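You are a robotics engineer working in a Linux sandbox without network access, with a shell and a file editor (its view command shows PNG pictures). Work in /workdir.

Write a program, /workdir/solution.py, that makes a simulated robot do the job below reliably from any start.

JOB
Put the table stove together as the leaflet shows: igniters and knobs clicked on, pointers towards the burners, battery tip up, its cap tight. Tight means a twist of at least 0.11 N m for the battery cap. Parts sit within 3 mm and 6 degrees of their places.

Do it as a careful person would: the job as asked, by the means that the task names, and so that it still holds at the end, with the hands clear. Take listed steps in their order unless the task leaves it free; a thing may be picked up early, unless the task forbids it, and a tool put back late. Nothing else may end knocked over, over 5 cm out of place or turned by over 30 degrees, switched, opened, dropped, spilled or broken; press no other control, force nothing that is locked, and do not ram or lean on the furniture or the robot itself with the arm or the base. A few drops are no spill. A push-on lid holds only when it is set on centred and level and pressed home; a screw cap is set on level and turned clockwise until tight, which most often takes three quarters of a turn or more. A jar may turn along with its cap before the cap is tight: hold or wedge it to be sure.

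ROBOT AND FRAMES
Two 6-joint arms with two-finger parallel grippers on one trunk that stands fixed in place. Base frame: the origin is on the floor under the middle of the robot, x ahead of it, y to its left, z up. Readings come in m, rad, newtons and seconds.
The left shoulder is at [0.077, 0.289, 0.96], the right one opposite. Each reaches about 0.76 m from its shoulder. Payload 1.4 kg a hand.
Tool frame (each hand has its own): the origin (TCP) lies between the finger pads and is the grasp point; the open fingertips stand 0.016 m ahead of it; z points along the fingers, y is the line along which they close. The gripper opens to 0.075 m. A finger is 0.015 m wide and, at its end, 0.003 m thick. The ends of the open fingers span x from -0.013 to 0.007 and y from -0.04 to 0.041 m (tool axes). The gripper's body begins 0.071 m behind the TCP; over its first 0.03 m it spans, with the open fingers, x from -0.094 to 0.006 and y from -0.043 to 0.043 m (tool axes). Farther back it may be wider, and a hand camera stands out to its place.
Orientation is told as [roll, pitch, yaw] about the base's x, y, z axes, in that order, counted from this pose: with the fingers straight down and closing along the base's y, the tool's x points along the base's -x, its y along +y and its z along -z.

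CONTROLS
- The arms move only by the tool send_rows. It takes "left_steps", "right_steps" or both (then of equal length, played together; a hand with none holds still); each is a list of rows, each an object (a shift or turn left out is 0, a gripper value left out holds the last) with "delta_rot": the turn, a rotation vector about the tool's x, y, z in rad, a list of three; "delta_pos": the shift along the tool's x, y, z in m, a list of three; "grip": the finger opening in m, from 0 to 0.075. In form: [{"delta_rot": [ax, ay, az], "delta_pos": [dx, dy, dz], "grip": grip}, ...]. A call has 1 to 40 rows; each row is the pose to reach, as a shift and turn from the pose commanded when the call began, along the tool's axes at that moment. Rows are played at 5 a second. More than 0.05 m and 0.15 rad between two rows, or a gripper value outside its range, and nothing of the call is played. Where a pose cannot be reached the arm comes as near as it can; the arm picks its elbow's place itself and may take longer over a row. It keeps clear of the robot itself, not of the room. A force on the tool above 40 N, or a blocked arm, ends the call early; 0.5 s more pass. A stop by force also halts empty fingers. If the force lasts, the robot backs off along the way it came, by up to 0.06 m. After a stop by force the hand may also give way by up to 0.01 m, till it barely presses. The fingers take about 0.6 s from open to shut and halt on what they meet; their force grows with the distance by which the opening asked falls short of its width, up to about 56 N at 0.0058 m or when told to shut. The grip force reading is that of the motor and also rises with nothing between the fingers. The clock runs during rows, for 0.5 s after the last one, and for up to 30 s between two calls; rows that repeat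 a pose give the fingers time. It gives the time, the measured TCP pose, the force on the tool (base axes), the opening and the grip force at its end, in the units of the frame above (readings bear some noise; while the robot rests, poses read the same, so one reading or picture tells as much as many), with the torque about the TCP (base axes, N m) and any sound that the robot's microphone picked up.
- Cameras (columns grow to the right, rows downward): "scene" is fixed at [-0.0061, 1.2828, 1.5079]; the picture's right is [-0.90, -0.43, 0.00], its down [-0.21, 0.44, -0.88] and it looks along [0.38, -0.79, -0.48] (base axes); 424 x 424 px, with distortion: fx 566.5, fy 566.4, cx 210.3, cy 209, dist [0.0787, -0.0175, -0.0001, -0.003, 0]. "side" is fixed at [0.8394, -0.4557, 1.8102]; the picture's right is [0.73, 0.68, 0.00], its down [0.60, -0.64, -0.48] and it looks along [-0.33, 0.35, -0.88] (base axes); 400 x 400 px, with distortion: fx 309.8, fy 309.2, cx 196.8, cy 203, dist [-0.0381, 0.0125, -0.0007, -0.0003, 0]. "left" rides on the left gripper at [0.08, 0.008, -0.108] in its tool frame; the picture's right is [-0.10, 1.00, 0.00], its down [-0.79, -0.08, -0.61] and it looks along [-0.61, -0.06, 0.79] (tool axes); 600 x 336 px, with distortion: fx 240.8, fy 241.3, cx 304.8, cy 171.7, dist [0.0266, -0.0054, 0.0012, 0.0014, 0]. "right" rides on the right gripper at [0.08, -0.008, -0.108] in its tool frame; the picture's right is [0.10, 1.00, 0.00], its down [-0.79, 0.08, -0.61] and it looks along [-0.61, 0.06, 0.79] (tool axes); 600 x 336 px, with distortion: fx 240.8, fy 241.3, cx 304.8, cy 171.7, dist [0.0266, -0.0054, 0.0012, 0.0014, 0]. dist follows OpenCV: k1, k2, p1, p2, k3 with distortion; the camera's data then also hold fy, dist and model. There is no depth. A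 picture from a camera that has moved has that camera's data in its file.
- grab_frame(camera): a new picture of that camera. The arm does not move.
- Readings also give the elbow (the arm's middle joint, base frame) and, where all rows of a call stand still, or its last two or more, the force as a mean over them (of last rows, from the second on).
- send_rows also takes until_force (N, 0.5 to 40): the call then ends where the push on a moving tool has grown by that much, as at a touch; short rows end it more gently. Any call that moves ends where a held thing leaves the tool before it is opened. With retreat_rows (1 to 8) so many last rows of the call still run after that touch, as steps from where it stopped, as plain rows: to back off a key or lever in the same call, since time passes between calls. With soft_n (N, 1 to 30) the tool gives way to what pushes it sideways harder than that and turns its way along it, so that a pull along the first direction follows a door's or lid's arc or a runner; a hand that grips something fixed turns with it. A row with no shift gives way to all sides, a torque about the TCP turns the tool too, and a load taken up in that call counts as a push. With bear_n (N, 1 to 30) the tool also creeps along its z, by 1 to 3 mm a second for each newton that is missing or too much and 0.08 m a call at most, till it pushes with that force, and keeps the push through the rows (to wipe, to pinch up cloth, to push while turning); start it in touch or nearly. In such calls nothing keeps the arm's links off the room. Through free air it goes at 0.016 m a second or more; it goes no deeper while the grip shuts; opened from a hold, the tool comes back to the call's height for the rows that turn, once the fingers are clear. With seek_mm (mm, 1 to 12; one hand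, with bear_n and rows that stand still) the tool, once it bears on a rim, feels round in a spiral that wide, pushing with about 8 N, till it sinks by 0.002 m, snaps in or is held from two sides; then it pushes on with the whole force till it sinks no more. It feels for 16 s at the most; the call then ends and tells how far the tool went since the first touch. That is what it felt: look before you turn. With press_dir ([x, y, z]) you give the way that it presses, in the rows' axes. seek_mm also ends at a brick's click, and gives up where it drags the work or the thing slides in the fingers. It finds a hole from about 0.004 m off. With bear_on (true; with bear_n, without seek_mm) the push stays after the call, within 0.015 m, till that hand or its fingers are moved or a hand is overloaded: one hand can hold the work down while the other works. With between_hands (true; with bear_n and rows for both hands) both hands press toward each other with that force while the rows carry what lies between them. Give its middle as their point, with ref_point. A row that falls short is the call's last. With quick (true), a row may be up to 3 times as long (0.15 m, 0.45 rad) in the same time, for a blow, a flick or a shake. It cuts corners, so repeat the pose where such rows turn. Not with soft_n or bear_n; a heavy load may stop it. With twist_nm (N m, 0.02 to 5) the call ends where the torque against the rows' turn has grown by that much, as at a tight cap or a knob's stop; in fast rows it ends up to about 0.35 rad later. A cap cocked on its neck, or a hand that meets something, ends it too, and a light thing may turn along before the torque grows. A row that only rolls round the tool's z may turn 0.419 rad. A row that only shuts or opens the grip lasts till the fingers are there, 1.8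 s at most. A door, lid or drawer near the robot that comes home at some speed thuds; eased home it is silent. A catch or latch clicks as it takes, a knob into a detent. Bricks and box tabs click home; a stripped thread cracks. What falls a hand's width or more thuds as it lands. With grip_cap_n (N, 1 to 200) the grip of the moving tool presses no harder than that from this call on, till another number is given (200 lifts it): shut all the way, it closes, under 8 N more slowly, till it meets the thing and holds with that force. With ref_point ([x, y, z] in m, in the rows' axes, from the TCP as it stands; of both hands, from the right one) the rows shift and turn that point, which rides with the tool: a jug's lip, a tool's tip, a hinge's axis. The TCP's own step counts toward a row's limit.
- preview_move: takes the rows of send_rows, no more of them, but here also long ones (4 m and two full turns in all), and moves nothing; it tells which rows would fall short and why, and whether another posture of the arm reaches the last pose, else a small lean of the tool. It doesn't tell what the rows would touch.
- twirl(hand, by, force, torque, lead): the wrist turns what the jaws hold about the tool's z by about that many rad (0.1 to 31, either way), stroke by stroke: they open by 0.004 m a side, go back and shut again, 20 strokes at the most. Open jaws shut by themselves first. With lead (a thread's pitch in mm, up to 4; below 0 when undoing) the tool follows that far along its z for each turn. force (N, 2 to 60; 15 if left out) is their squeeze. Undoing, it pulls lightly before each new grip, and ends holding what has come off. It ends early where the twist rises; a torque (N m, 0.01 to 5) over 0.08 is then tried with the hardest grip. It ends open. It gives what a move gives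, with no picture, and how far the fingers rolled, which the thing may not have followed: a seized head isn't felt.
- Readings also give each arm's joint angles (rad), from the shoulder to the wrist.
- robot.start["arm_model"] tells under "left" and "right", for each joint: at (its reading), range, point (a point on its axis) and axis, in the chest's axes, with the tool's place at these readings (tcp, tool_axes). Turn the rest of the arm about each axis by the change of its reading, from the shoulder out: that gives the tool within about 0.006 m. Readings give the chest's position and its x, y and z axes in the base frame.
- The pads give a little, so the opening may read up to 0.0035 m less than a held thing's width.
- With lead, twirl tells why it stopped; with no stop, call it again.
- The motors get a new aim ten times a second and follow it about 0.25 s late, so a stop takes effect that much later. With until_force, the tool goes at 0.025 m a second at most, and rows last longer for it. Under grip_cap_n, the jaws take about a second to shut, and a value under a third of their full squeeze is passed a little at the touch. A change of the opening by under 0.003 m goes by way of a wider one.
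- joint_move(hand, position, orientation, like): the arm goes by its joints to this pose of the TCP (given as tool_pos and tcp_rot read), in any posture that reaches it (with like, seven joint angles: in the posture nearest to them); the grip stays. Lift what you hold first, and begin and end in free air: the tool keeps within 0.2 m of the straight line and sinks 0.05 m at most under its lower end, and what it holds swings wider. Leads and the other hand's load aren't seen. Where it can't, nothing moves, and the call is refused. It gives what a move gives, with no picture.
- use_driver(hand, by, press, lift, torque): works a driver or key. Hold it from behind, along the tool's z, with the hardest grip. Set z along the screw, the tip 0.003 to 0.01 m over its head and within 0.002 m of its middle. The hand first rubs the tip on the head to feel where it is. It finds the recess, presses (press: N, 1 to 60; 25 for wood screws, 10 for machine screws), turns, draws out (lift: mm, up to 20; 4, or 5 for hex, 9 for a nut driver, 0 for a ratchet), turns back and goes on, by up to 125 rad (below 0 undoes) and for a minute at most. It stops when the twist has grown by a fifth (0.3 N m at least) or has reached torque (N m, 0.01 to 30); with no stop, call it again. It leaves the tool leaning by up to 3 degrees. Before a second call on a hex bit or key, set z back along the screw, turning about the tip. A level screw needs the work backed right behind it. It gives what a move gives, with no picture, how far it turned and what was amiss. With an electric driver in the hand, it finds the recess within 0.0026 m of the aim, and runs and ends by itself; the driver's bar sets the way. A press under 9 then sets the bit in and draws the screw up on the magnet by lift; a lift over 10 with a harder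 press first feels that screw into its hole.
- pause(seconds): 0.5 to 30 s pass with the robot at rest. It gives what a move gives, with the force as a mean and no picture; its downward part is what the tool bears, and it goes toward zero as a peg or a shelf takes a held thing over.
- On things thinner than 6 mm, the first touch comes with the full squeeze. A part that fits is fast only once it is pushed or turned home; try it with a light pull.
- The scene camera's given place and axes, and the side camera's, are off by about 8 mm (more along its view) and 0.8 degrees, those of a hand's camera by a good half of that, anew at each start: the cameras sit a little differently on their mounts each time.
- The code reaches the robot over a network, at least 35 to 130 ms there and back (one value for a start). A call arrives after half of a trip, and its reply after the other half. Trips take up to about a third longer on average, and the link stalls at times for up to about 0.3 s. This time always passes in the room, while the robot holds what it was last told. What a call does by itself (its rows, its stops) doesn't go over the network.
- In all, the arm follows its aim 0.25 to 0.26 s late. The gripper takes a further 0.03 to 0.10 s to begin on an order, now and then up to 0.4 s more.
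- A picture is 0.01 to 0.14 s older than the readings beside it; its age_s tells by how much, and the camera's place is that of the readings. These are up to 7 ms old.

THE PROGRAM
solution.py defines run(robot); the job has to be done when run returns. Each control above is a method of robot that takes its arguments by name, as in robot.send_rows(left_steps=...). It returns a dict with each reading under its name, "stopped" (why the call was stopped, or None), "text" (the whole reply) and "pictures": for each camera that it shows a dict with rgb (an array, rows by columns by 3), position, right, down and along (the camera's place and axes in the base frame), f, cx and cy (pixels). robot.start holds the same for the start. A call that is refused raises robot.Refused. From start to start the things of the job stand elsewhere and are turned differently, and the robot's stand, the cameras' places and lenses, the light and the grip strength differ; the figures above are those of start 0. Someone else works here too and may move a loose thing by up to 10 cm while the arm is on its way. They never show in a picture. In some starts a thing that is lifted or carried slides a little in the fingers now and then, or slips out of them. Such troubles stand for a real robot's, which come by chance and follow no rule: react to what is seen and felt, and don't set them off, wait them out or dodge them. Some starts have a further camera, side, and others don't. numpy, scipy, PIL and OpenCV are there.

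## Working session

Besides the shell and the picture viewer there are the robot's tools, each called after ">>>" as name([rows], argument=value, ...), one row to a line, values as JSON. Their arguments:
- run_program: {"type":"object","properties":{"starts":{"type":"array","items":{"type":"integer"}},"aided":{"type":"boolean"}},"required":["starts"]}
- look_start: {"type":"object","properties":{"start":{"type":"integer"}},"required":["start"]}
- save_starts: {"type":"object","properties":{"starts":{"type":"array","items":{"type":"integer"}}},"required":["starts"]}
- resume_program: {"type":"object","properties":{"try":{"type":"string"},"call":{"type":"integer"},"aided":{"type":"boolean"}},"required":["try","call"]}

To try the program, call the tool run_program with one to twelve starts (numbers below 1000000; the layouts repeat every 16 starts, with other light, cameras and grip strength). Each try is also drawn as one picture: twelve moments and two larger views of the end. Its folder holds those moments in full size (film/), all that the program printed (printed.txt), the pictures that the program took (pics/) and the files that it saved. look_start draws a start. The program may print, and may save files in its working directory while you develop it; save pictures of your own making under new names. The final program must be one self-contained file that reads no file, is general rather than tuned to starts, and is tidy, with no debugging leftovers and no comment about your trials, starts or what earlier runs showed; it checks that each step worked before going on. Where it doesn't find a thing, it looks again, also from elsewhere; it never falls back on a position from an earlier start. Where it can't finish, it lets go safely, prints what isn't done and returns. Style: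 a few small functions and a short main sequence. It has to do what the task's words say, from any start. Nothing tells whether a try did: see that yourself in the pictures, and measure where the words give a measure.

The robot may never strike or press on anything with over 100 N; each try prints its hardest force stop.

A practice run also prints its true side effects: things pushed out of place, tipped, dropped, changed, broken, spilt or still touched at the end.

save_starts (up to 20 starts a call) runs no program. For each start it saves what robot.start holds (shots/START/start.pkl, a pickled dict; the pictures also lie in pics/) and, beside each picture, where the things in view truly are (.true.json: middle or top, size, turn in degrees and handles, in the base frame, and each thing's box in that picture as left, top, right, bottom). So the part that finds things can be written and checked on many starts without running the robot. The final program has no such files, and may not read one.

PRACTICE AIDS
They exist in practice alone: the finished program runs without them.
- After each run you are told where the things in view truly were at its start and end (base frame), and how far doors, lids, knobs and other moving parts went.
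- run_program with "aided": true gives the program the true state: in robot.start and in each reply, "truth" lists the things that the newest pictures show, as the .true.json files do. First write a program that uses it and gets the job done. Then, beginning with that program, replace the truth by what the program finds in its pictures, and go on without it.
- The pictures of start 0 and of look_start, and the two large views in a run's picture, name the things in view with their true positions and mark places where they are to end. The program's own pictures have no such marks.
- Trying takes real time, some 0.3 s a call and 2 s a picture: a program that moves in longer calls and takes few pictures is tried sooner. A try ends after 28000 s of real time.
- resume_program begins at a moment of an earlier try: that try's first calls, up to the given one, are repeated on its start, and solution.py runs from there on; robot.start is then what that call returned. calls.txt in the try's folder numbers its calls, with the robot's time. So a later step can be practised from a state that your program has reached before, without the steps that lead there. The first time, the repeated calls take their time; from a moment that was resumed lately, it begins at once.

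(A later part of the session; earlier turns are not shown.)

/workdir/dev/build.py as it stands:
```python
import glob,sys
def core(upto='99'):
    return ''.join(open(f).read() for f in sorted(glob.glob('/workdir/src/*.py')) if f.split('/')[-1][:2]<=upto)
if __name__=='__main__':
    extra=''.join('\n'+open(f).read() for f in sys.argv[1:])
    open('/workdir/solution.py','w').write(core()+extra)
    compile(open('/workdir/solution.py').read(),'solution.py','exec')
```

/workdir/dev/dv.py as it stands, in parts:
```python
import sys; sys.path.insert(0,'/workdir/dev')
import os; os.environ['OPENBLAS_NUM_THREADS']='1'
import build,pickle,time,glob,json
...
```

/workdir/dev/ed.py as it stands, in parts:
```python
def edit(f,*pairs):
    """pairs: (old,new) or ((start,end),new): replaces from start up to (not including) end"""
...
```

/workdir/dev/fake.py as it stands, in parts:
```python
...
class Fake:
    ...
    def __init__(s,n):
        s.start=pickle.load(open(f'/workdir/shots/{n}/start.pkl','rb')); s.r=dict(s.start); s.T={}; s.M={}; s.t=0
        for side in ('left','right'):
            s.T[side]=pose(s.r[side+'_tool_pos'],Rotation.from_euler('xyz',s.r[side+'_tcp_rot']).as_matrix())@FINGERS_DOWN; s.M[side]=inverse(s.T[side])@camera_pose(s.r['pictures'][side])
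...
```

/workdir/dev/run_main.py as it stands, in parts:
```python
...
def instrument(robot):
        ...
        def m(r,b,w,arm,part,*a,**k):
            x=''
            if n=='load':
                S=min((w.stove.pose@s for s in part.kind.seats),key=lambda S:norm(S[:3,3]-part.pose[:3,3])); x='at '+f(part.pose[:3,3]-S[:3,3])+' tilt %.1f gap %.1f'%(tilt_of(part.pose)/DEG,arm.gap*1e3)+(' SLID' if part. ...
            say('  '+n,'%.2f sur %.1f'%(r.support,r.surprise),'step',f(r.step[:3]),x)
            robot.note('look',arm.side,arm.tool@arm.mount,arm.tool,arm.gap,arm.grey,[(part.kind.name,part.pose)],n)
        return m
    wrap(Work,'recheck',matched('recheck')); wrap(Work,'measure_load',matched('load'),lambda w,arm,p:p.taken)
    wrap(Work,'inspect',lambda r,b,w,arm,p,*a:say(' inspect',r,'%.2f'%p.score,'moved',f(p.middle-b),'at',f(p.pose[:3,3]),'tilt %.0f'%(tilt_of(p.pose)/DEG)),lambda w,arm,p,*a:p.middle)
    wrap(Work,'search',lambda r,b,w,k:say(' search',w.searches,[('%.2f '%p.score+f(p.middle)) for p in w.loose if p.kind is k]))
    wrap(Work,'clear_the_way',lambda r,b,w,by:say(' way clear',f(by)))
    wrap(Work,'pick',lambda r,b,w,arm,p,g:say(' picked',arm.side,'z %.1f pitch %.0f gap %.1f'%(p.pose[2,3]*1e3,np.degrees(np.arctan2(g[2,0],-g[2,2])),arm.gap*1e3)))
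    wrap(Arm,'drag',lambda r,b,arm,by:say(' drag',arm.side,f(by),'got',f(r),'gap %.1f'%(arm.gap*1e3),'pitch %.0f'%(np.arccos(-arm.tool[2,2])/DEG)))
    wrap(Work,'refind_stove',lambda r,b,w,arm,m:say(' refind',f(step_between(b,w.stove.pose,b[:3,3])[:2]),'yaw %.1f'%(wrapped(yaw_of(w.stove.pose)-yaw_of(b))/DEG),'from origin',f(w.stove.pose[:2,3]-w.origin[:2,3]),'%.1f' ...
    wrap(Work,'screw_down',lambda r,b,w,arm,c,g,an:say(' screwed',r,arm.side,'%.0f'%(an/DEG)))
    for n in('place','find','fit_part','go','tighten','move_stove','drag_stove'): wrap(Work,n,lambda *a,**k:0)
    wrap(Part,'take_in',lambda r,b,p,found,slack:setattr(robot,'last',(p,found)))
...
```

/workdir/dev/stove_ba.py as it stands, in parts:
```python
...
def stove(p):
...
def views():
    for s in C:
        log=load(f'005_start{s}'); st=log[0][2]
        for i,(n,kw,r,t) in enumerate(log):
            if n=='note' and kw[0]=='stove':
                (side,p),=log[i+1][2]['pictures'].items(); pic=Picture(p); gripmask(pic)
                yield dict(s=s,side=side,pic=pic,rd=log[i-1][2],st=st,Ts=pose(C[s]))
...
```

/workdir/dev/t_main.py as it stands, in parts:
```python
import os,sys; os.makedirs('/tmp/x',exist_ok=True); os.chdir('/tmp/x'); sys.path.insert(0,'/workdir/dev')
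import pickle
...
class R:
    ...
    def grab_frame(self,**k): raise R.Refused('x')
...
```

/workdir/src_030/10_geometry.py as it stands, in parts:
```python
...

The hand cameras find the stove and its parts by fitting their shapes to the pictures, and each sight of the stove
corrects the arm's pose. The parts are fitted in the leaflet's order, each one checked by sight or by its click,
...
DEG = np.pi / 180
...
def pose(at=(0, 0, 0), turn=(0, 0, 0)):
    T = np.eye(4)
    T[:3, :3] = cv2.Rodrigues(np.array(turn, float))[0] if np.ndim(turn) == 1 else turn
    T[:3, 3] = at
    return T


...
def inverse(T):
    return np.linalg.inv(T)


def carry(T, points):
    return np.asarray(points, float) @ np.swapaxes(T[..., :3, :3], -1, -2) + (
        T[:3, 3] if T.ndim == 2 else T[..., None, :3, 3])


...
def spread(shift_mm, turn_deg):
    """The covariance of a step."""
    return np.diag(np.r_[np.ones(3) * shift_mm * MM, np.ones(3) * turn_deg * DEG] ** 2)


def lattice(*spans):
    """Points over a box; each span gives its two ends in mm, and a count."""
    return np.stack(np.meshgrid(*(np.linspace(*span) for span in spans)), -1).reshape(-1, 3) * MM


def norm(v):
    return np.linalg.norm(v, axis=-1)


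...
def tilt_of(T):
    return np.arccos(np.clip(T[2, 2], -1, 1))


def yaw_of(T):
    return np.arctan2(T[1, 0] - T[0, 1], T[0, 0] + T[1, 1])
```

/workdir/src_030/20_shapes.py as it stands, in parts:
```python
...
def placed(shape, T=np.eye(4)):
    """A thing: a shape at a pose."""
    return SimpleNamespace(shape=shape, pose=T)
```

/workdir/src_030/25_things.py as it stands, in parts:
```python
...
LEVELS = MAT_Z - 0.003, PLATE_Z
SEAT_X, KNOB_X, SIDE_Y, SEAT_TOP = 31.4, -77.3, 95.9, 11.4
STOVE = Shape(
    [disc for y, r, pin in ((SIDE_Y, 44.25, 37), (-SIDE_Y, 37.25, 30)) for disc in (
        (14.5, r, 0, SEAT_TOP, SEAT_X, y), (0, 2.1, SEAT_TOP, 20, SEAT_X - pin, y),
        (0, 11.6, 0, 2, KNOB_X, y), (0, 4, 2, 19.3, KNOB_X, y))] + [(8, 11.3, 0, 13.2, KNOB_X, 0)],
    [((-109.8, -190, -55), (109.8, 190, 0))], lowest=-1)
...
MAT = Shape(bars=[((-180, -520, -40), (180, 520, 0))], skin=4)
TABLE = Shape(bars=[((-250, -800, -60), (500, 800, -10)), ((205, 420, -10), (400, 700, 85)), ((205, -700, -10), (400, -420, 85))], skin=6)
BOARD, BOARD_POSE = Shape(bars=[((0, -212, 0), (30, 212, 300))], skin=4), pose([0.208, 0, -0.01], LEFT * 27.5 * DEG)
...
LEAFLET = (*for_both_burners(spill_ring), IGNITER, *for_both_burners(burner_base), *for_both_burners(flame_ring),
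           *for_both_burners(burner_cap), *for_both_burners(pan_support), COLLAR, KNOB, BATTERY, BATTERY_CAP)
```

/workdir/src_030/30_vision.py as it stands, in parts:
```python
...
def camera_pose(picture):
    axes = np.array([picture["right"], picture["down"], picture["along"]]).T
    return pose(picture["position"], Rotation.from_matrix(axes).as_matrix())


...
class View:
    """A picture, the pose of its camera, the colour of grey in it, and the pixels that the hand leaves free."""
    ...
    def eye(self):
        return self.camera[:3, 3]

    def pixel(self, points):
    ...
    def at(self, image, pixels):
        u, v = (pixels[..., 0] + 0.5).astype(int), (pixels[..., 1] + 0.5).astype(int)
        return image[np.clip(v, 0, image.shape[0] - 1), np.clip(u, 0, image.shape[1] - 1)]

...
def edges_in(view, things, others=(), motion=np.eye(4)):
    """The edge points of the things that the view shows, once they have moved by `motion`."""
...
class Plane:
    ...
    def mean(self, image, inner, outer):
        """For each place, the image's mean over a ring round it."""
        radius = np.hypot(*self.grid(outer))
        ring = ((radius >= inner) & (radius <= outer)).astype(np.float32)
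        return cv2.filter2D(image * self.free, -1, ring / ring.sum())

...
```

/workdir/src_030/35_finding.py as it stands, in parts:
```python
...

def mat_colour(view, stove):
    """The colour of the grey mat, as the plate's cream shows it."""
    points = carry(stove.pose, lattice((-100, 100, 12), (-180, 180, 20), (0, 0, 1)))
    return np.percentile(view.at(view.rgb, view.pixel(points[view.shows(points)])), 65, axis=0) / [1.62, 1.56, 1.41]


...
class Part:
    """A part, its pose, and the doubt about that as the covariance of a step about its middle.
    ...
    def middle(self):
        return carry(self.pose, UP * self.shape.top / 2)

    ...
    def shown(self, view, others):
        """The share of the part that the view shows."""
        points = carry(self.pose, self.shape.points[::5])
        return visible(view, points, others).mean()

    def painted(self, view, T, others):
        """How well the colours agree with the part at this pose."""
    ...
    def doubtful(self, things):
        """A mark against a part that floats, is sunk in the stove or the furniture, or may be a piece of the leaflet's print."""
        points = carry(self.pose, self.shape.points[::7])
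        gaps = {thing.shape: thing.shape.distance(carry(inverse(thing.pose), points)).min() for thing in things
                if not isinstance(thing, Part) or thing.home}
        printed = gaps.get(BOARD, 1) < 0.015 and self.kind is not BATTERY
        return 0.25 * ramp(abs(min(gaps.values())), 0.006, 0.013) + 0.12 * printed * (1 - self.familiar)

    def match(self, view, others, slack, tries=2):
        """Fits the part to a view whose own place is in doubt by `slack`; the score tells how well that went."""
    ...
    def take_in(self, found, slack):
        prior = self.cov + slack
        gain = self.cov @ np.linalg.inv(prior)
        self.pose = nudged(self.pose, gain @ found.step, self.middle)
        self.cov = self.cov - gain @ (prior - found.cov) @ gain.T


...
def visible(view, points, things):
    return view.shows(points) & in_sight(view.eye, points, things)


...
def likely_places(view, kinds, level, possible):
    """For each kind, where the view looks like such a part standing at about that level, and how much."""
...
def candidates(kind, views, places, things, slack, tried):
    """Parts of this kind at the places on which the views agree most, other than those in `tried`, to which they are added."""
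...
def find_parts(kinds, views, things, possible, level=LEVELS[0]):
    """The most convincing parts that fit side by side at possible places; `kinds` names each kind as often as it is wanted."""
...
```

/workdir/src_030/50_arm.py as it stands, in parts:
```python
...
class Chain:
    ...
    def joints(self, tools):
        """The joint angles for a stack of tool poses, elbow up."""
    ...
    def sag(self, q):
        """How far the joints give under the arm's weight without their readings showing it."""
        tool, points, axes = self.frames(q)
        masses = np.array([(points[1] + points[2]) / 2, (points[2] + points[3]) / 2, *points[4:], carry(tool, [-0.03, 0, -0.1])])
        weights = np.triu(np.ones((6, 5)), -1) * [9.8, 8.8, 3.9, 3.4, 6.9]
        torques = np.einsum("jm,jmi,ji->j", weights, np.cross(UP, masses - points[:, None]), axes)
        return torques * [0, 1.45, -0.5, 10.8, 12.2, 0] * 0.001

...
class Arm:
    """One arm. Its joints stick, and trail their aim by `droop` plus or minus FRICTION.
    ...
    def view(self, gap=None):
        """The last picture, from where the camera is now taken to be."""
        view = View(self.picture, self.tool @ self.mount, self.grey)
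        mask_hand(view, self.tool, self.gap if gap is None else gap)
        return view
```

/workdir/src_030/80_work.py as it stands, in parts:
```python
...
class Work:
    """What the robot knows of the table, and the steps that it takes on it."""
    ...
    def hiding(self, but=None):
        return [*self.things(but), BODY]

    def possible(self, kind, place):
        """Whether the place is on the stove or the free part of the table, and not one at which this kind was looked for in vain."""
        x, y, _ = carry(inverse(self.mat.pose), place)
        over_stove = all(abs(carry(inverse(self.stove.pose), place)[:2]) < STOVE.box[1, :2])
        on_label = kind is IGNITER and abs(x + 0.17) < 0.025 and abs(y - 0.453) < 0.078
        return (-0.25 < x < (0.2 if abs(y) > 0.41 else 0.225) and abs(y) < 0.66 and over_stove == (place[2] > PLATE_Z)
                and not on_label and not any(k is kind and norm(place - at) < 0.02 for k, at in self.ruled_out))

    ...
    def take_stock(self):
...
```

```bash
cd /workdir; cat > dev/rp.py <<'E'
import sys,json,glob,pickle,os
os.environ['OMP_NUM_THREADS']=os.environ['OPENBLAS_NUM_THREADS']='1'
sys.path.insert(0,'/workdir/dev')
import build
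exec(build.core())
cv2.setNumThreads(1)
class R:
    class Refused(Exception): pass
    def joint_move(s,**k): raise s.Refused()
def setup(n,run='029'):
    r=R(); r.start=pickle.load(open(f'/workdir/shots/{n}/start.pkl','rb'))
    feed=[f for f in sorted(glob.glob(f'/workdir/runs/{run}_start{n}/pics/*.json')) if '/000_' not in f]
    w=Work(r); w.feed=feed; w.used=[]
    for a in w.arms: a.nominal=inverse(a.reading)@camera_pose(r.start['pictures'][a.side])
    def grab(camera):
        f=next(f for f in feed if camera in f); feed.remove(f); w.used.append(f.split('/')[-1][:5]); return {'pictures':{camera:f}}
    r.grab_frame=grab
    return w
_look=Arm.look
def load(f):
    p=json.load(open(f)); p['rgb']=cv2.imread(f.replace('.json','.png'))[...,::-1].copy(); return p
def look(a):
    p=load(a.robot.grab_frame(camera=a.side)['pictures'][a.side])
    a.reading=camera_pose(p)@inverse(a.nominal); read=a.chain.joints(a.reading[None])[0]; a.q=read+a.chain.sag(read)
    kept = 0.85 * np.exp(-2 * norm(a.q - a.looked_from)); fade = np.r_[np.ones(18), np.full(6, kept)]
    a.error, a.cov, a.looked_from = a.error * fade, a.cov * np.outer(fade, fade), a.q
    a.cov[18:, 18:] += (1 - kept ** 2) * a.PASSING
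    a.picture=p; return a.view()
Arm.look=look
Work.go=lambda *a,**k:None
def show(ps):
    for p in ps: print('  ',p.kind.name,p.middle.round(3),'%.2f'%p.score,'tilt %.0f'%(tilt_of(p.pose)/DEG))
if __name__=='__main__':
    n=int(sys.argv[1]); w=setup(n); sv=Work.survey
    def s(self):
        v=sv(self); self.views=v; return v
    Work.survey=s
    w.take_stock(); print(n,w.used); print('stove',w.stove.pose[:3,3].round(3),'mat',w.mat.pose[:3,3].round(3),yaw_of(w.mat.pose)/DEG); show(w.loose)
    names={id(STOVE):'STOVE',id(MAT):'MAT',id(TABLE):'TABLE',id(BOARD):'BOARD'}
    pickle.dump(dict(views=[(v.lens,v.camera,v.grey,v.free) for v in w.views],stove=w.stove.pose,mat=w.mat.pose,loose=[(p.kind.name,p.pose,p.cov,p.score) for p in w.loose],
        arms=[(a.error,a.cov,a.grey,a.looked_from) for a in w.arms],feed=w.feed),open(f'/tmp/rp{n}.pkl','wb'))
E
(time timeout 150 python dev/rp.py 1222 > /tmp/a.txt 2>&1) 2>&1 | grep real & timeout 150 python dev/rp.py 1220 > /tmp/b.txt 2>&1; wait; cat /tmp/a.txt /tmp/b.txt
```

```text
real	0m59.466s
1222 ['006_l', '009_l', '012_l', '014_l', '019_r', '022_r', '025_r', '027_r', '031_l', '034_l', '037_l', '039_l', '042_l', '044_l', '047_l', '049_l', '052_l', '054_l', '057_l', '066_r', '069_r', '072_r', '074_r', '077_r', '079_r', '082_r', '084_r', '086_r', '089_r', '091_r', '094_r', '096_r']
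stove [0.465 0.02  0.805] mat [0.453 0.022 0.75 ] -1.199999999999994
   knob [0.36  0.397 0.762] 0.77 tilt 0
   small pan support [ 0.506 -0.524  0.773] 0.77 tilt 6
   large pan support [0.54  0.497 0.779] 0.76 tilt 0
   small burner cap [ 0.312 -0.159  0.758] 0.75 tilt 0
   large flame ring [0.287 0.475 0.758] 0.74 tilt 0
   battery cap [0.403 0.266 0.764] 0.71 tilt 0
   large burner cap [0.313 0.3   0.759] 0.70 tilt 7
   small flame ring [ 0.382 -0.371  0.755] 0.67 tilt 0
   knob collar [0.379 0.545 0.756] 0.67 tilt 24
   knob collar [ 0.257 -0.251  0.75 ] 0.64 tilt 18
   large burner base [0.281 0.194 0.761] 0.61 tilt 0
   large spill ring [0.559 0.309 0.756] 0.60 tilt 0
   small spill ring [ 0.603 -0.286  0.753] 0.59 tilt 0
   small burner base [ 0.29  -0.338  0.762] 0.54 tilt 0
   battery [ 0.255 -0.095  0.763] 0.47 tilt 0
   knob [ 0.375 -0.506  0.755] 0.47 tilt 22
   igniter [0.266 0.058 0.753] 0.38 tilt 0
   igniter [ 0.258 -0.075  0.762] 0.31 tilt 37
1220 ['006_l', '008_l', '011_l', '013_l', '017_r', '020_r', '023_r', '025_r', '029_l', '032_l', '034_l', '037_l', '040_l', '042_l', '044_l', '047_l', '049_l', '052_l', '054_l', '061_r', '063_r', '065_r', '068_r', '070_r', '072_r', '075_r', '077_r', '079_r', '082_r', '084_r', '087_r', '154_r']
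stove [ 0.521 -0.079  0.805] mat [ 0.507 -0.079  0.75 ] -0.19999999999999304
   knob collar [ 0.412 -0.371  0.755] 0.82 tilt 0
   large burner cap [0.355 0.357 0.755] 0.81 tilt 0
   large pan support [0.596 0.365 0.776] 0.80 tilt 0
   small pan support [ 0.568 -0.588  0.779] 0.76 tilt 0
   large flame ring [0.483 0.268 0.754] 0.76 tilt 0
   knob [ 0.351 -0.519  0.761] 0.76 tilt 0
   battery cap [ 0.393 -0.307  0.764] 0.71 tilt 0
   small burner cap [ 0.439 -0.569  0.759] 0.68 tilt 6
   large burner base [0.473 0.375 0.76 ] 0.66 tilt 0
   small flame ring [ 0.363 -0.164  0.755] 0.64 tilt 0
   large spill ring [0.611 0.21  0.753] 0.63 tilt 0
   small burner base [ 0.373 -0.247  0.761] 0.59 tilt 0
   knob [0.335 0.172 0.757] 0.57 tilt 0
   igniter [0.414 0.172 0.762] 0.57 tilt 0
   igniter [0.455 0.163 0.762] 0.54 tilt 0
   knob collar [0.324 0.109 0.751] 0.39 tilt 20
   battery [ 0.706 -0.255  0.764] 0.30 tilt 46
```

```bash
cd /workdir; cat > dev/rp2.py <<'E'
from rp import *
def restore(n):
    w=setup(n); s=pickle.load(open(f'/tmp/rp{n}.pkl','rb')); K={k.name:k for k in LEAFLET}
    w.stove=placed(STOVE,s['stove']); w.mat=placed(MAT,s['mat']); w.furniture=[w.mat,placed(TABLE,w.mat.pose),placed(BOARD,w.mat.pose@BOARD_POSE)]
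    for nm,T,c,sc in s['loose']:
        p=Part(K[nm],T,c); p.score=sc; w.loose.append(p)
    for a,(e,c,g,l) in zip(w.arms,s['arms']): a.error,a.cov,a.grey,a.looked_from=e,c,g,l
    w.views=[]
    for lens,cam,g,fr in s['views']:
        v=View(lens,cam,g); v.free=fr; w.views.append(v)
    w.feed[:]=s['feed']; return w
def vw(w,k):
    f=next(f for f in w.feed if '/%03d_'%k in f); w.feed.remove(f); w.feed.insert(0,f); return w.look(w.arms['right' in f])
def draw(v,parts,txt=''):
    im=v.rgb[...,::-1].copy()
    for p,c in parts:
        for u in v.pixel(edges_in(v,[p]).points).astype(int): cv2.circle(im,tuple(u.tolist()),0,c,-1)
    cv2.putText(im,txt,(5,20),0,0.6,(0,255,255),2); return im
E
cat > /tmp/x1.py <<'E'
from rp2 import *
w=restore(1222); p=[p for p in w.loose if p.kind is LEAFLET[0]][0]; ims=[]
ks=[int(f.split('/')[-1][:3]) for f in w.feed if int(f.split('/')[-1][:3])>120][:12]
for k in ks:
    v=vw(w,k); q=Part(p.kind,p.pose,p.cov+spread(4,3),familiar=.8); f=q.match(v,w.hiding(p),spread(1,.3)); q.take_in(f,spread(1,.3))
    print(k,'sup %.2f len %.0f sur %.1f'%(f.support,f.length,f.surprise),q.middle.round(3),'paint %.2f'%q.painted(v,q.pose,w.hiding(p)),w.arms[0].sure)
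    ims.append(draw(v,[(q,(0,0,255))],str(k)))
cv2.imwrite('/tmp/m.png',np.vstack([np.hstack(ims[i:i+3]) for i in range(0,12,3)]))
E
cat > /tmp/x2.py <<'E'
from rp2 import *
w=restore(1220); kind=LEAFLET[1]; at=np.array([.706,-.392,.754])
print('possible',w.possible(kind,at+[0,0,.006]),carry(inverse(w.mat.pose),at))
for i,v in enumerate(w.views):
    if norm(v.eye-at)>.55: continue
    pl=likely_places(v,[kind],LEVELS[0],w.possible)[kind]
    q=Part(kind,pose(at-[0,0,.006]),spread(5,5)); sh=q.shown(v,w.hiding())
    if sh<.3: continue
    f=q.match(v,w.hiding(),spread(2,.5),6); q.take_in(f,spread(2,.5))
    print(i,'d %.2f shown %.2f'%(norm(v.eye-at),sh),'sup %.2f score %.2f'%(f.support,f.score),q.middle.round(3),'tilt %.0f'%(tilt_of(q.pose)/DEG),'paint %.2f'%q.painted(v,q.pose,w.hiding()),'doubt %.2f'%q.doubtful(w.hiding()),v.grey.round(),[(round(float(a),2),round(float(norm(b-at)),3)) for a,b in pl])
E
cd dev; PYTHONPATH=. python /tmp/x1.py > /tmp/a.txt 2>&1 & cd /workdir/dev; PYTHONPATH=. python /tmp/x2.py; wait; cat /tmp/a.txt
```

```text
Traceback (most recent call last):
  File "/tmp/x1.py", line 1, in <module>
    from rp2 import *
  File "/workdir/dev/rp2.py", line 1, in <module>
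    from rp import *
  File "/workdir/dev/rp.py", line 5, in <module>
    exec(build.core())
    ~~~~^^^^^^^^^^^^^^
  File "<string>", line 12, in <module>
ModuleNotFoundError: No module named 'cv2'
Traceback (most recent call last):
  File "/tmp/x2.py", line 1, in <module>
    from rp2 import *
  File "/workdir/dev/rp2.py", line 1, in <module>
    from rp import *
  File "/workdir/dev/rp.py", line 5, in <module>
    exec(build.core())
    ~~~~^^^^^^^^^^^^^^
  File "<string>", line 12, in <module>
ModuleNotFoundError: No module named 'cv2'
```

View /tmp/m.png

```text
The path /tmp/m.png does not exist. Please provide a valid path.
```

```bash
cd /workdir/dev; cp /tmp/x1.py /tmp/x2.py .; python x1.py > /tmp/a.txt 2>&1 & cd /workdir/dev; python x2.py; wait; cat /tmp/a.txt
```

```text
possible True [ 0.20056823 -0.31217201  0.004     ]
9 d 0.55 shown 0.71 sup 0.70 score 0.28 [ 0.705 -0.394  0.755] tilt 8 paint 0.27 doubt 0.00 [157. 163. 180.] [(0.4, 0.15), (0.39, 0.237), (0.31, 0.277), (0.27, 0.126), (0.25, 0.115)]
10 d 0.53 shown 0.73 sup 0.70 score 0.29 [ 0.706 -0.393  0.754] tilt 8 paint 0.28 doubt 0.00 [157. 163. 180.] [(0.32, 0.229), (0.29, 0.154), (0.26, 0.589), (0.25, 0.039), (0.23, 0.609)]
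13 d 0.33 shown 0.98 sup 0.77 score 0.00 [ 0.708 -0.389  0.753] tilt 8 paint 0.00 doubt 0.00 [157. 163. 161.] [(0.15, 0.036), (0.13, 0.139), (0.13, 0.129), (0.11, 0.138), (0.11, 0.123)]
16 d 0.29 shown 1.00 sup 0.77 score 0.00 [ 0.708 -0.388  0.755] tilt 8 paint 0.02 doubt 0.00 [157. 163. 161.] [(0.13, 0.029), (0.13, 0.01)]
17 d 0.40 shown 0.52 sup 0.64 score 0.04 [ 0.707 -0.394  0.754] tilt 3 paint 0.09 doubt 0.00 [157. 163. 161.] [(0.15, 0.239), (0.14, 0.24), (0.14, 0.183), (0.14, 0.192)]
19 d 0.29 shown 0.92 sup 0.70 score 0.00 [ 0.707 -0.392  0.753] tilt 8 paint 0.03 doubt 0.00 [157. 163. 161.] []
20 d 0.28 shown 0.36 sup 0.76 score 0.00 [ 0.703 -0.396  0.757] tilt 8 paint 0.01 doubt 0.00 [157. 163. 161.] [(0.14, 0.307)]
124 sup 0.84 len 655 sur 0.7 [0.56  0.309 0.758] paint 0.99 True
126 sup 0.77 len 654 sur 0.7 [0.559 0.309 0.758] paint 0.96 True
128 sup 0.76 len 862 sur 0.9 [0.561 0.308 0.758] paint 0.92 True
131 sup 0.00 len 0 sur 0.0 [0.559 0.309 0.756] paint 0.00 False
133 sup 0.00 len 0 sur 0.0 [0.559 0.309 0.756] paint 0.00 False
135 sup 0.69 len 648 sur 0.6 [0.56  0.31  0.756] paint 1.00 True
137 sup 0.90 len 511 sur 1.4 [0.56  0.308 0.754] paint 0.92 True
139 sup 0.70 len 1095 sur 2.0 [0.559 0.309 0.752] paint 0.93 True
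142 sup 0.00 len 0 sur 0.0 [0.559 0.309 0.756] paint 0.00 True
144 sup 0.00 len 0 sur 0.0 [0.559 0.309 0.756] paint 0.00 True
146 sup 0.73 len 1184 sur 1.1 [0.558 0.309 0.756] paint 0.94 True
148 sup 0.00 len 0 sur 0.0 [0.559 0.309 0.756] paint 0.00 True
```

View /tmp/m.png

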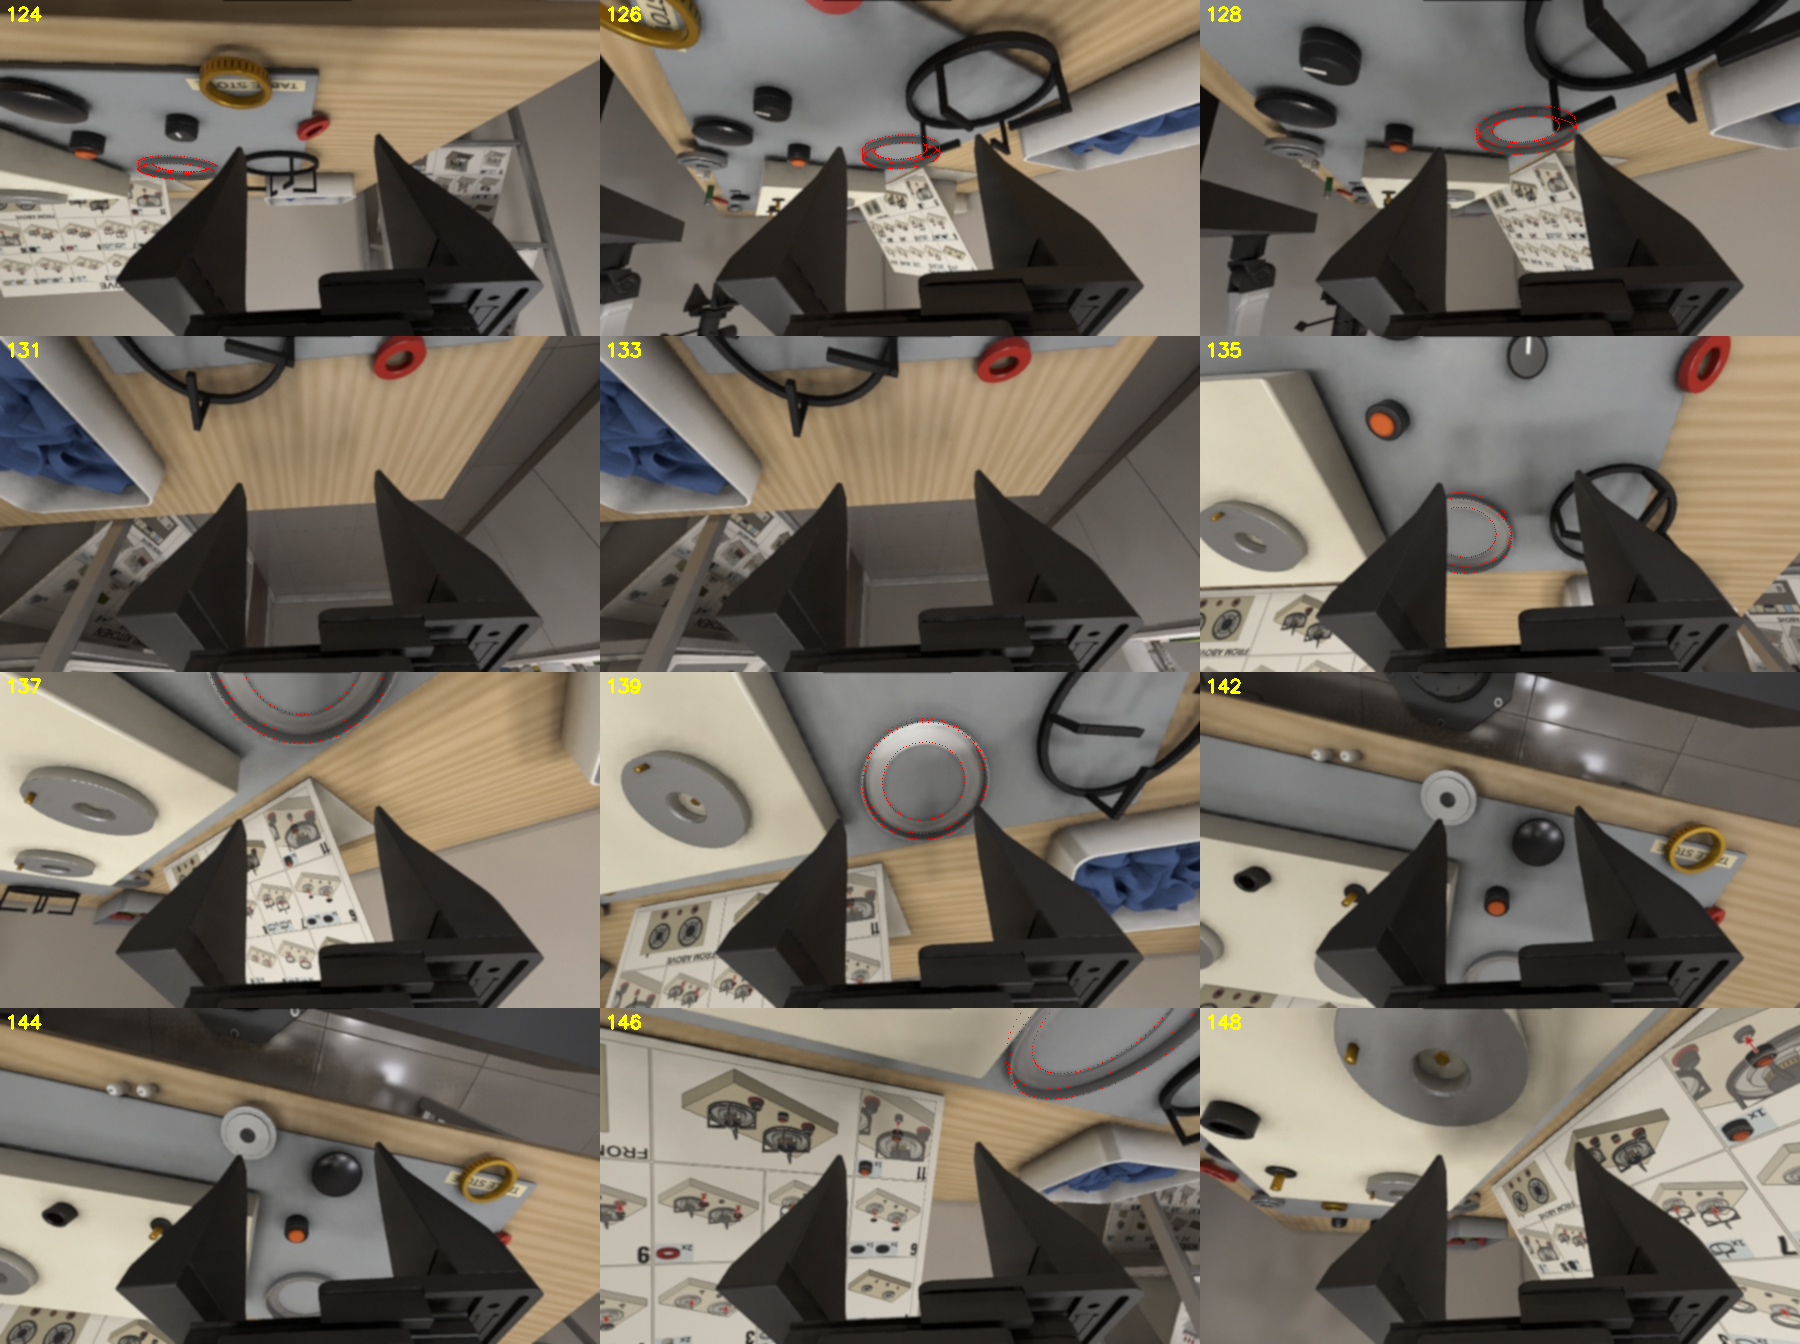

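```bash
cd /workdir; python - <<'E'
import sys; sys.path.insert(0,'dev')
from ed import edit
edit('src/35_finding.py',('''def mat_colour(view, stove):''','''def mat_colour(view, stove):'''),
('''65, axis=0) / [1.62, 1.56, 1.41]
''','''65, axis=0) / CREAM


def mend_hue(grey, views, mat, things):
    """A plate that is overexposed tells no hue, so the views that use this grey take their hue from the mat itself."""
    own, points = [view for view in views if view.grey is grey], carry(mat.pose, lattice((-160, 160, 17), (-480, 480, 49), (0, 0, 1)))
    if own and (grey * CREAM).max() > 250:
        seen = np.vstack([view.at(view.rgb, view.pixel(points[visible(view, points, things)])) for view in own]) + 1.0
        grey[:] = grey.mean() * np.median(seen / seen.mean(1, keepdims=True), axis=0)
        for view in own:
            view.colours = None
'''))
edit('src/25_things.py',('''SEAT_X, KNOB_X, SIDE_Y, SEAT_TOP = 31.4, -77.3, 95.9, 11.4
''','''SEAT_X, KNOB_X, SIDE_Y, SEAT_TOP = 31.4, -77.3, 95.9, 11.4
CREAM = np.array([1.62, 1.56, 1.41])
'''))
edit('src/80_work.py',('''BOARD_POSE)]
        self.loose = find''','''BOARD_POSE)]
        for arm in self.arms:
            mend_hue(arm.grey, views, self.mat, self.hiding())
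        self.loose = find'''))
E
cd dev; cat > x1.py <<'E'
from rp2 import *
w=restore(1222); old=w.loose; w.loose=[]
ks=[int(f.split('/')[-1][:3]) for f in w.feed]
more=[vw(w,k) for k in ks if k<=109]; views=w.views+more
for k in (111,113,116,118,120):
    v=vw(w,k); c=v.camera; print(k,v.eye.round(2),(v.eye+c[:3,2]*(0.756-v.eye[2])/c[2,2]).round(2))
pts=carry(w.mat.pose, lattice((-160, 160, 17), (-480, 480, 49), (0, 0, 1)))
for a in w.arms:
    seen=np.vstack([v.at(v.rgb, v.pixel(pts[visible(v, pts, w.hiding())])) for v in views if norm(v.grey-a.grey)<1e-6])+1.
    print(a.side,(a.grey*CREAM).round(),(a.grey/a.grey.mean()).round(3),np.median(seen / seen.mean(1, keepdims=True), axis=0).round(3))
kinds=LEAFLET[:2]; places=[likely_places(v,set(kinds),LEVELS[0],w.possible) for v in views]
for k in kinds:
    t=[]
    for _ in range(2): show(candidates(k,views,places,w.hiding(),spread(2,.5),t)); print()
v2=[vw(w,k) for k in ks if 124<=k<=190]; w.loose=[p for p in old if p.kind is not kinds[0]]
print('search'); show(find_parts([kinds[0]],v2,w.hiding(),w.possible))
E
cat > x2.py <<'E'
from rp2 import *
w=restore(1220); old=w.loose; w.loose=[]
for v in w.views: v.grey=next(a.grey for a in w.arms if norm(a.grey-v.grey)<1e-6)
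for a in w.arms: g=a.grey.copy(); mend_hue(a.grey,w.views,w.mat,w.hiding()); print(g.round(),a.grey.round())
show(find_parts([kind for kind in LEAFLET for _ in kind.seats],w.views,w.hiding(),w.possible))
E
timeout 100 python x1.py > /tmp/a.txt 2>&1 & cd /workdir/dev; timeout 100 python x2.py; wait; cat /tmp/a.txt
```

```text
[157. 163. 180.] [174. 168. 159.]
[157. 163. 161.] [184. 159. 139.]
   knob collar [ 0.412 -0.371  0.755] 0.82 tilt 1
   large burner cap [0.355 0.357 0.755] 0.81 tilt 1
   small pan support [ 0.568 -0.588  0.779] 0.81 tilt 0
   large pan support [0.596 0.365 0.776] 0.80 tilt 1
   knob [ 0.351 -0.519  0.761] 0.76 tilt 1
   small flame ring [ 0.362 -0.164  0.754] 0.73 tilt 1
   battery cap [ 0.393 -0.307  0.764] 0.72 tilt 1
   large spill ring [0.611 0.211 0.753] 0.69 tilt 0
   small burner cap [ 0.439 -0.569  0.759] 0.68 tilt 6
   igniter [0.414 0.172 0.762] 0.68 tilt 1
   large burner base [0.473 0.375 0.76 ] 0.66 tilt 1
   small spill ring [ 0.707 -0.389  0.752] 0.66 tilt 8
   large flame ring [0.481 0.267 0.754] 0.64 tilt 1
   small burner base [ 0.373 -0.247  0.761] 0.63 tilt 1
   igniter [0.455 0.163 0.762] 0.61 tilt 0
   knob [0.335 0.172 0.757] 0.61 tilt 1
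   battery [ 0.706 -0.255  0.764] 0.55 tilt 46
   knob collar [0.324 0.109 0.751] 0.39 tilt 20
111 [ 0.49 -0.22  0.9 ] [ 0.69 -0.3   0.76]
113 [ 0.52 -0.38  0.91] [ 0.67 -0.2   0.76]
116 [ 0.49 -0.41  0.99] [ 0.69 -0.16  0.76]
118 [ 0.43 -0.28  0.98] [ 0.73 -0.25  0.76]
120 [ 0.45 -0.19  0.99] [ 0.74 -0.32  0.76]
left [197. 188. 165.] [1.016 1.007 0.978] [1.    1.003 0.997]
right [231. 215. 185.] [1.039 1.005 0.956] [1.034 1.003 0.962]
   large spill ring [0.559 0.309 0.756] 0.60 tilt 0
   large spill ring [ 0.609 -0.278  0.746] 0.19 tilt 2
   large spill ring [0.54  0.495 0.752] 0.44 tilt 1

   large spill ring [0.422 0.286 0.753] 0.09 tilt 0
   large spill ring [0.557 0.318 0.738] 0.06 tilt 21
   large spill ring [0.322 0.476 0.753] 0.15 tilt 0

   small spill ring [0.548 0.316 0.768] 0.37 tilt 5
   small spill ring [ 0.604 -0.285  0.753] 0.58 tilt 1
   small spill ring [0.536 0.478 0.762] 0.18 tilt 3

   small spill ring [0.326 0.276 0.753] 0.15 tilt 0
   small spill ring [ 0.549 -0.402  0.753] 0.09 tilt 0
   small spill ring [ 0.305 -0.438  0.753] 0.11 tilt 0

search
   large spill ring [0.561 0.309 0.756] 0.71 tilt 0
```

```bash
cd /workdir; python - <<'E'
import json,glob,numpy as np
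calls=[l.split() for l in open('runs/029_start1222/calls.txt') if l[0].isdigit()]
T=[float(c[1]) for c in calls]; G=[i for i,c in enumerate(calls) if c[3]=='grab_frame']
F=[f for f in sorted(glob.glob('runs/029_start1222/pics/*.json')) if '/000_' not in f]
print(len(G),len(F)); out=[]; last=0
for i,f in zip(G,F):
    c=json.load(open(f)); s=''
    for nm,p in (('L',(0.557,0.312,0.756)),('S',(0.606,-0.28,0.756))):
        d=np.array(p)-c['position']; z=d@c['along']; r=np.linalg.norm(d)
        if z>0 and r<0.34:
            u=c['f']*(d@c['right'])/z; v=c['f']*(d@c['down'])/z
            if abs(u)<60 and -130<v<30: s+=nm+'%d'%(r*100)
    gap=max(np.diff(T[last:i+1])) if i>last else 0; last=i
    out.append(('\n[%ds] '%gap if gap>14 else '')+f.split('/')[-1][:5].replace('_','')+s)
print(' '.join(out))
E
```

```text
286 286
006l 009l 012l 014l 019r 022r 025r 027r 031l 034l 037l 039l 042l 044l 047lL31 049lL28 052l 054l 057l 059l 062l 066r 069r 072r 074r 077r 079r 082r 084r 086r 089r 091r 
[34s] 094rS20 096rS19 098rS29 100rS28 103rS29 106r 109r 111rS19 113rS18 116rS28 118rS27 120rS29 124l 126l 128l 131l 133l 135l 137l 139lL27 142l 144l 146l 148l 150l 154r 156r 158r 161r 163r 165r 167r 170r 172r 174r 176r 
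[23s] 179rS20 181rS20 183rS29 185rS29 187rS30 191l 193l 195l 197l 199l 201l 204l 206lL26 208lL33 210l 212l 214l 218r 220r 222r 224r 227r 229rS32 231r 233rS33 235r 237r 239r 241r 
[28s] 245l 247l 249l 251l 253l 256l 258l 260l 262l 264l 266l 268l 270l 273l 275l 277l 279l 281l 283l 286r 288r 291r 293r 295rS24 297r 299r 301rS27 303r 305r 
[23s] 309l 311l 313l 315l 317l 319l 321l 323l 326l 328l 330l 332lL33 334l 336lL21 338lL21 340l 342l 344l 348r 350r 352r 354r 356r 358r 360r 362r 364r 366r 368r 
[27s] 371rS20 373rS19 375rS28 377rS28 379rS29 382r 384rS21 386rS19 388rS28 390rS28 393rS30 396r 398r 402r 406r 408rS22 410rS19 413rS27 415rS28 417rS30 420l 422l 424l 426l 428l 430l 432l 434l 436l 439l 441l 443l 446r 448r 450r 452rS31 454r 456r 458rS30 460r 462r 465r 467r 469r 
[28s] 472l 474l 476l 479l 481l 483l 485l 487l 489l 491l 493l 495l 497l 499l 501l 503l 506l 509r 511r 513r 515r 517r 519rS27 521r 523r 525r 527r 529r 531r 
[26s] 535l 537l 539l 541l 543l 545l 547l 549l 551l 553l 555l 557lL25 559l 561l 563l 566l 569r 571rS31 573r 575r 577r 579r 581r 583rS33 585r 587r 589r 590r 592r 
[25s] 596l 598l 600l 602l 604l 606l 608lL26 610lL31 612l 614l 616l 618l 621r 623r 625r 627r 629r 631r 633r 636r 638r 640r 642r 644r 
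[27s] 646rS19 648rS18 650rS26 652rS28 654rS29
```

```bash
cd /workdir/dev; cat > x1.py <<'E'
from rp import *
import rp
w=setup(1222)
def vw(w,f):
    w.feed.remove(f); w.feed.insert(0,f); return w.look(w.arms['right' in f])
def between(a,b): return [vw(w,f) for f in list(w.feed) if a<=int(f.split('/')[-1][:3])<=b]
Work.survey=lambda s:between(31,91)
w.take_stock(); print(w.mat.pose[:3,3].round(3)); show(w.loose)
E
cat > x2.py <<'E'
from rp2 import *
w=restore(1222); L,S=LEAFLET[:2]
v2=[vw(w,k) for k in [int(f.split('/')[-1][:3]) for f in w.feed] if 124<=k<=176]; w.loose=[]
show(find_parts([L],v2,w.hiding(),w.possible)); show(find_parts([S],v2,w.hiding(),w.possible))
for k in (L,S):
    places=[likely_places(v,[k],LEVELS[0],w.possible) for v in v2]; t=[]
    for _ in range(2): show(candidates(k,v2,places,w.hiding(),spread(2,.5),t)); print()
E
timeout 100 python x1.py > /tmp/a.txt 2>&1 & cd /workdir/dev; timeout 100 python x2.py; wait; cat /tmp/a.txt
```

```text
   large spill ring [0.561 0.308 0.756] 0.67 tilt 0
   small spill ring [ 0.602 -0.28   0.753] 0.58 tilt 0
   large spill ring [0.535 0.304 0.759] 0.39 tilt 1
   large spill ring [ 0.6   -0.283  0.752] 0.42 tilt 2
   large spill ring [0.561 0.308 0.756] 0.67 tilt 0

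   large spill ring [ 0.33  -0.426  0.753] 0.12 tilt 0
   large spill ring [0.539 0.497 0.756] 0.28 tilt 1
   large spill ring [ 0.556 -0.389  0.753] 0.10 tilt 0

   small spill ring [ 0.602 -0.28   0.753] 0.58 tilt 0
   small spill ring [0.548 0.312 0.761] 0.55 tilt 2
   small spill ring [0.528 0.497 0.757] 0.30 tilt 2

   small spill ring [ 0.33  -0.434  0.753] 0.13 tilt 0
   small spill ring [0.556 0.319 0.743] 0.31 tilt 2
   small spill ring [0.322 0.272 0.753] 0.17 tilt 0

[0.453 0.022 0.75 ]
   small burner cap [ 0.313 -0.158  0.758] 0.78 tilt 0
   knob [0.36  0.397 0.762] 0.77 tilt 0
   large pan support [0.54  0.497 0.779] 0.76 tilt 0
   small pan support [ 0.506 -0.523  0.773] 0.76 tilt 6
   large flame ring [0.287 0.475 0.758] 0.74 tilt 0
   battery cap [0.403 0.266 0.764] 0.71 tilt 0
   large burner cap [0.313 0.3   0.759] 0.70 tilt 7
   small flame ring [ 0.382 -0.371  0.755] 0.67 tilt 0
   knob collar [0.379 0.545 0.756] 0.67 tilt 24
   knob collar [ 0.258 -0.249  0.751] 0.66 tilt 18
   small spill ring [ 0.604 -0.285  0.754] 0.65 tilt 0
   large burner base [0.281 0.194 0.761] 0.62 tilt 0
   large spill ring [0.559 0.309 0.756] 0.60 tilt 0
   small burner base [ 0.291 -0.338  0.762] 0.55 tilt 0
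   knob [ 0.375 -0.506  0.755] 0.54 tilt 22
   battery [ 0.255 -0.095  0.763] 0.47 tilt 0
   igniter [0.266 0.058 0.753] 0.46 tilt 0
   igniter [0.26  0.087 0.754] 0.32 tilt 0
```

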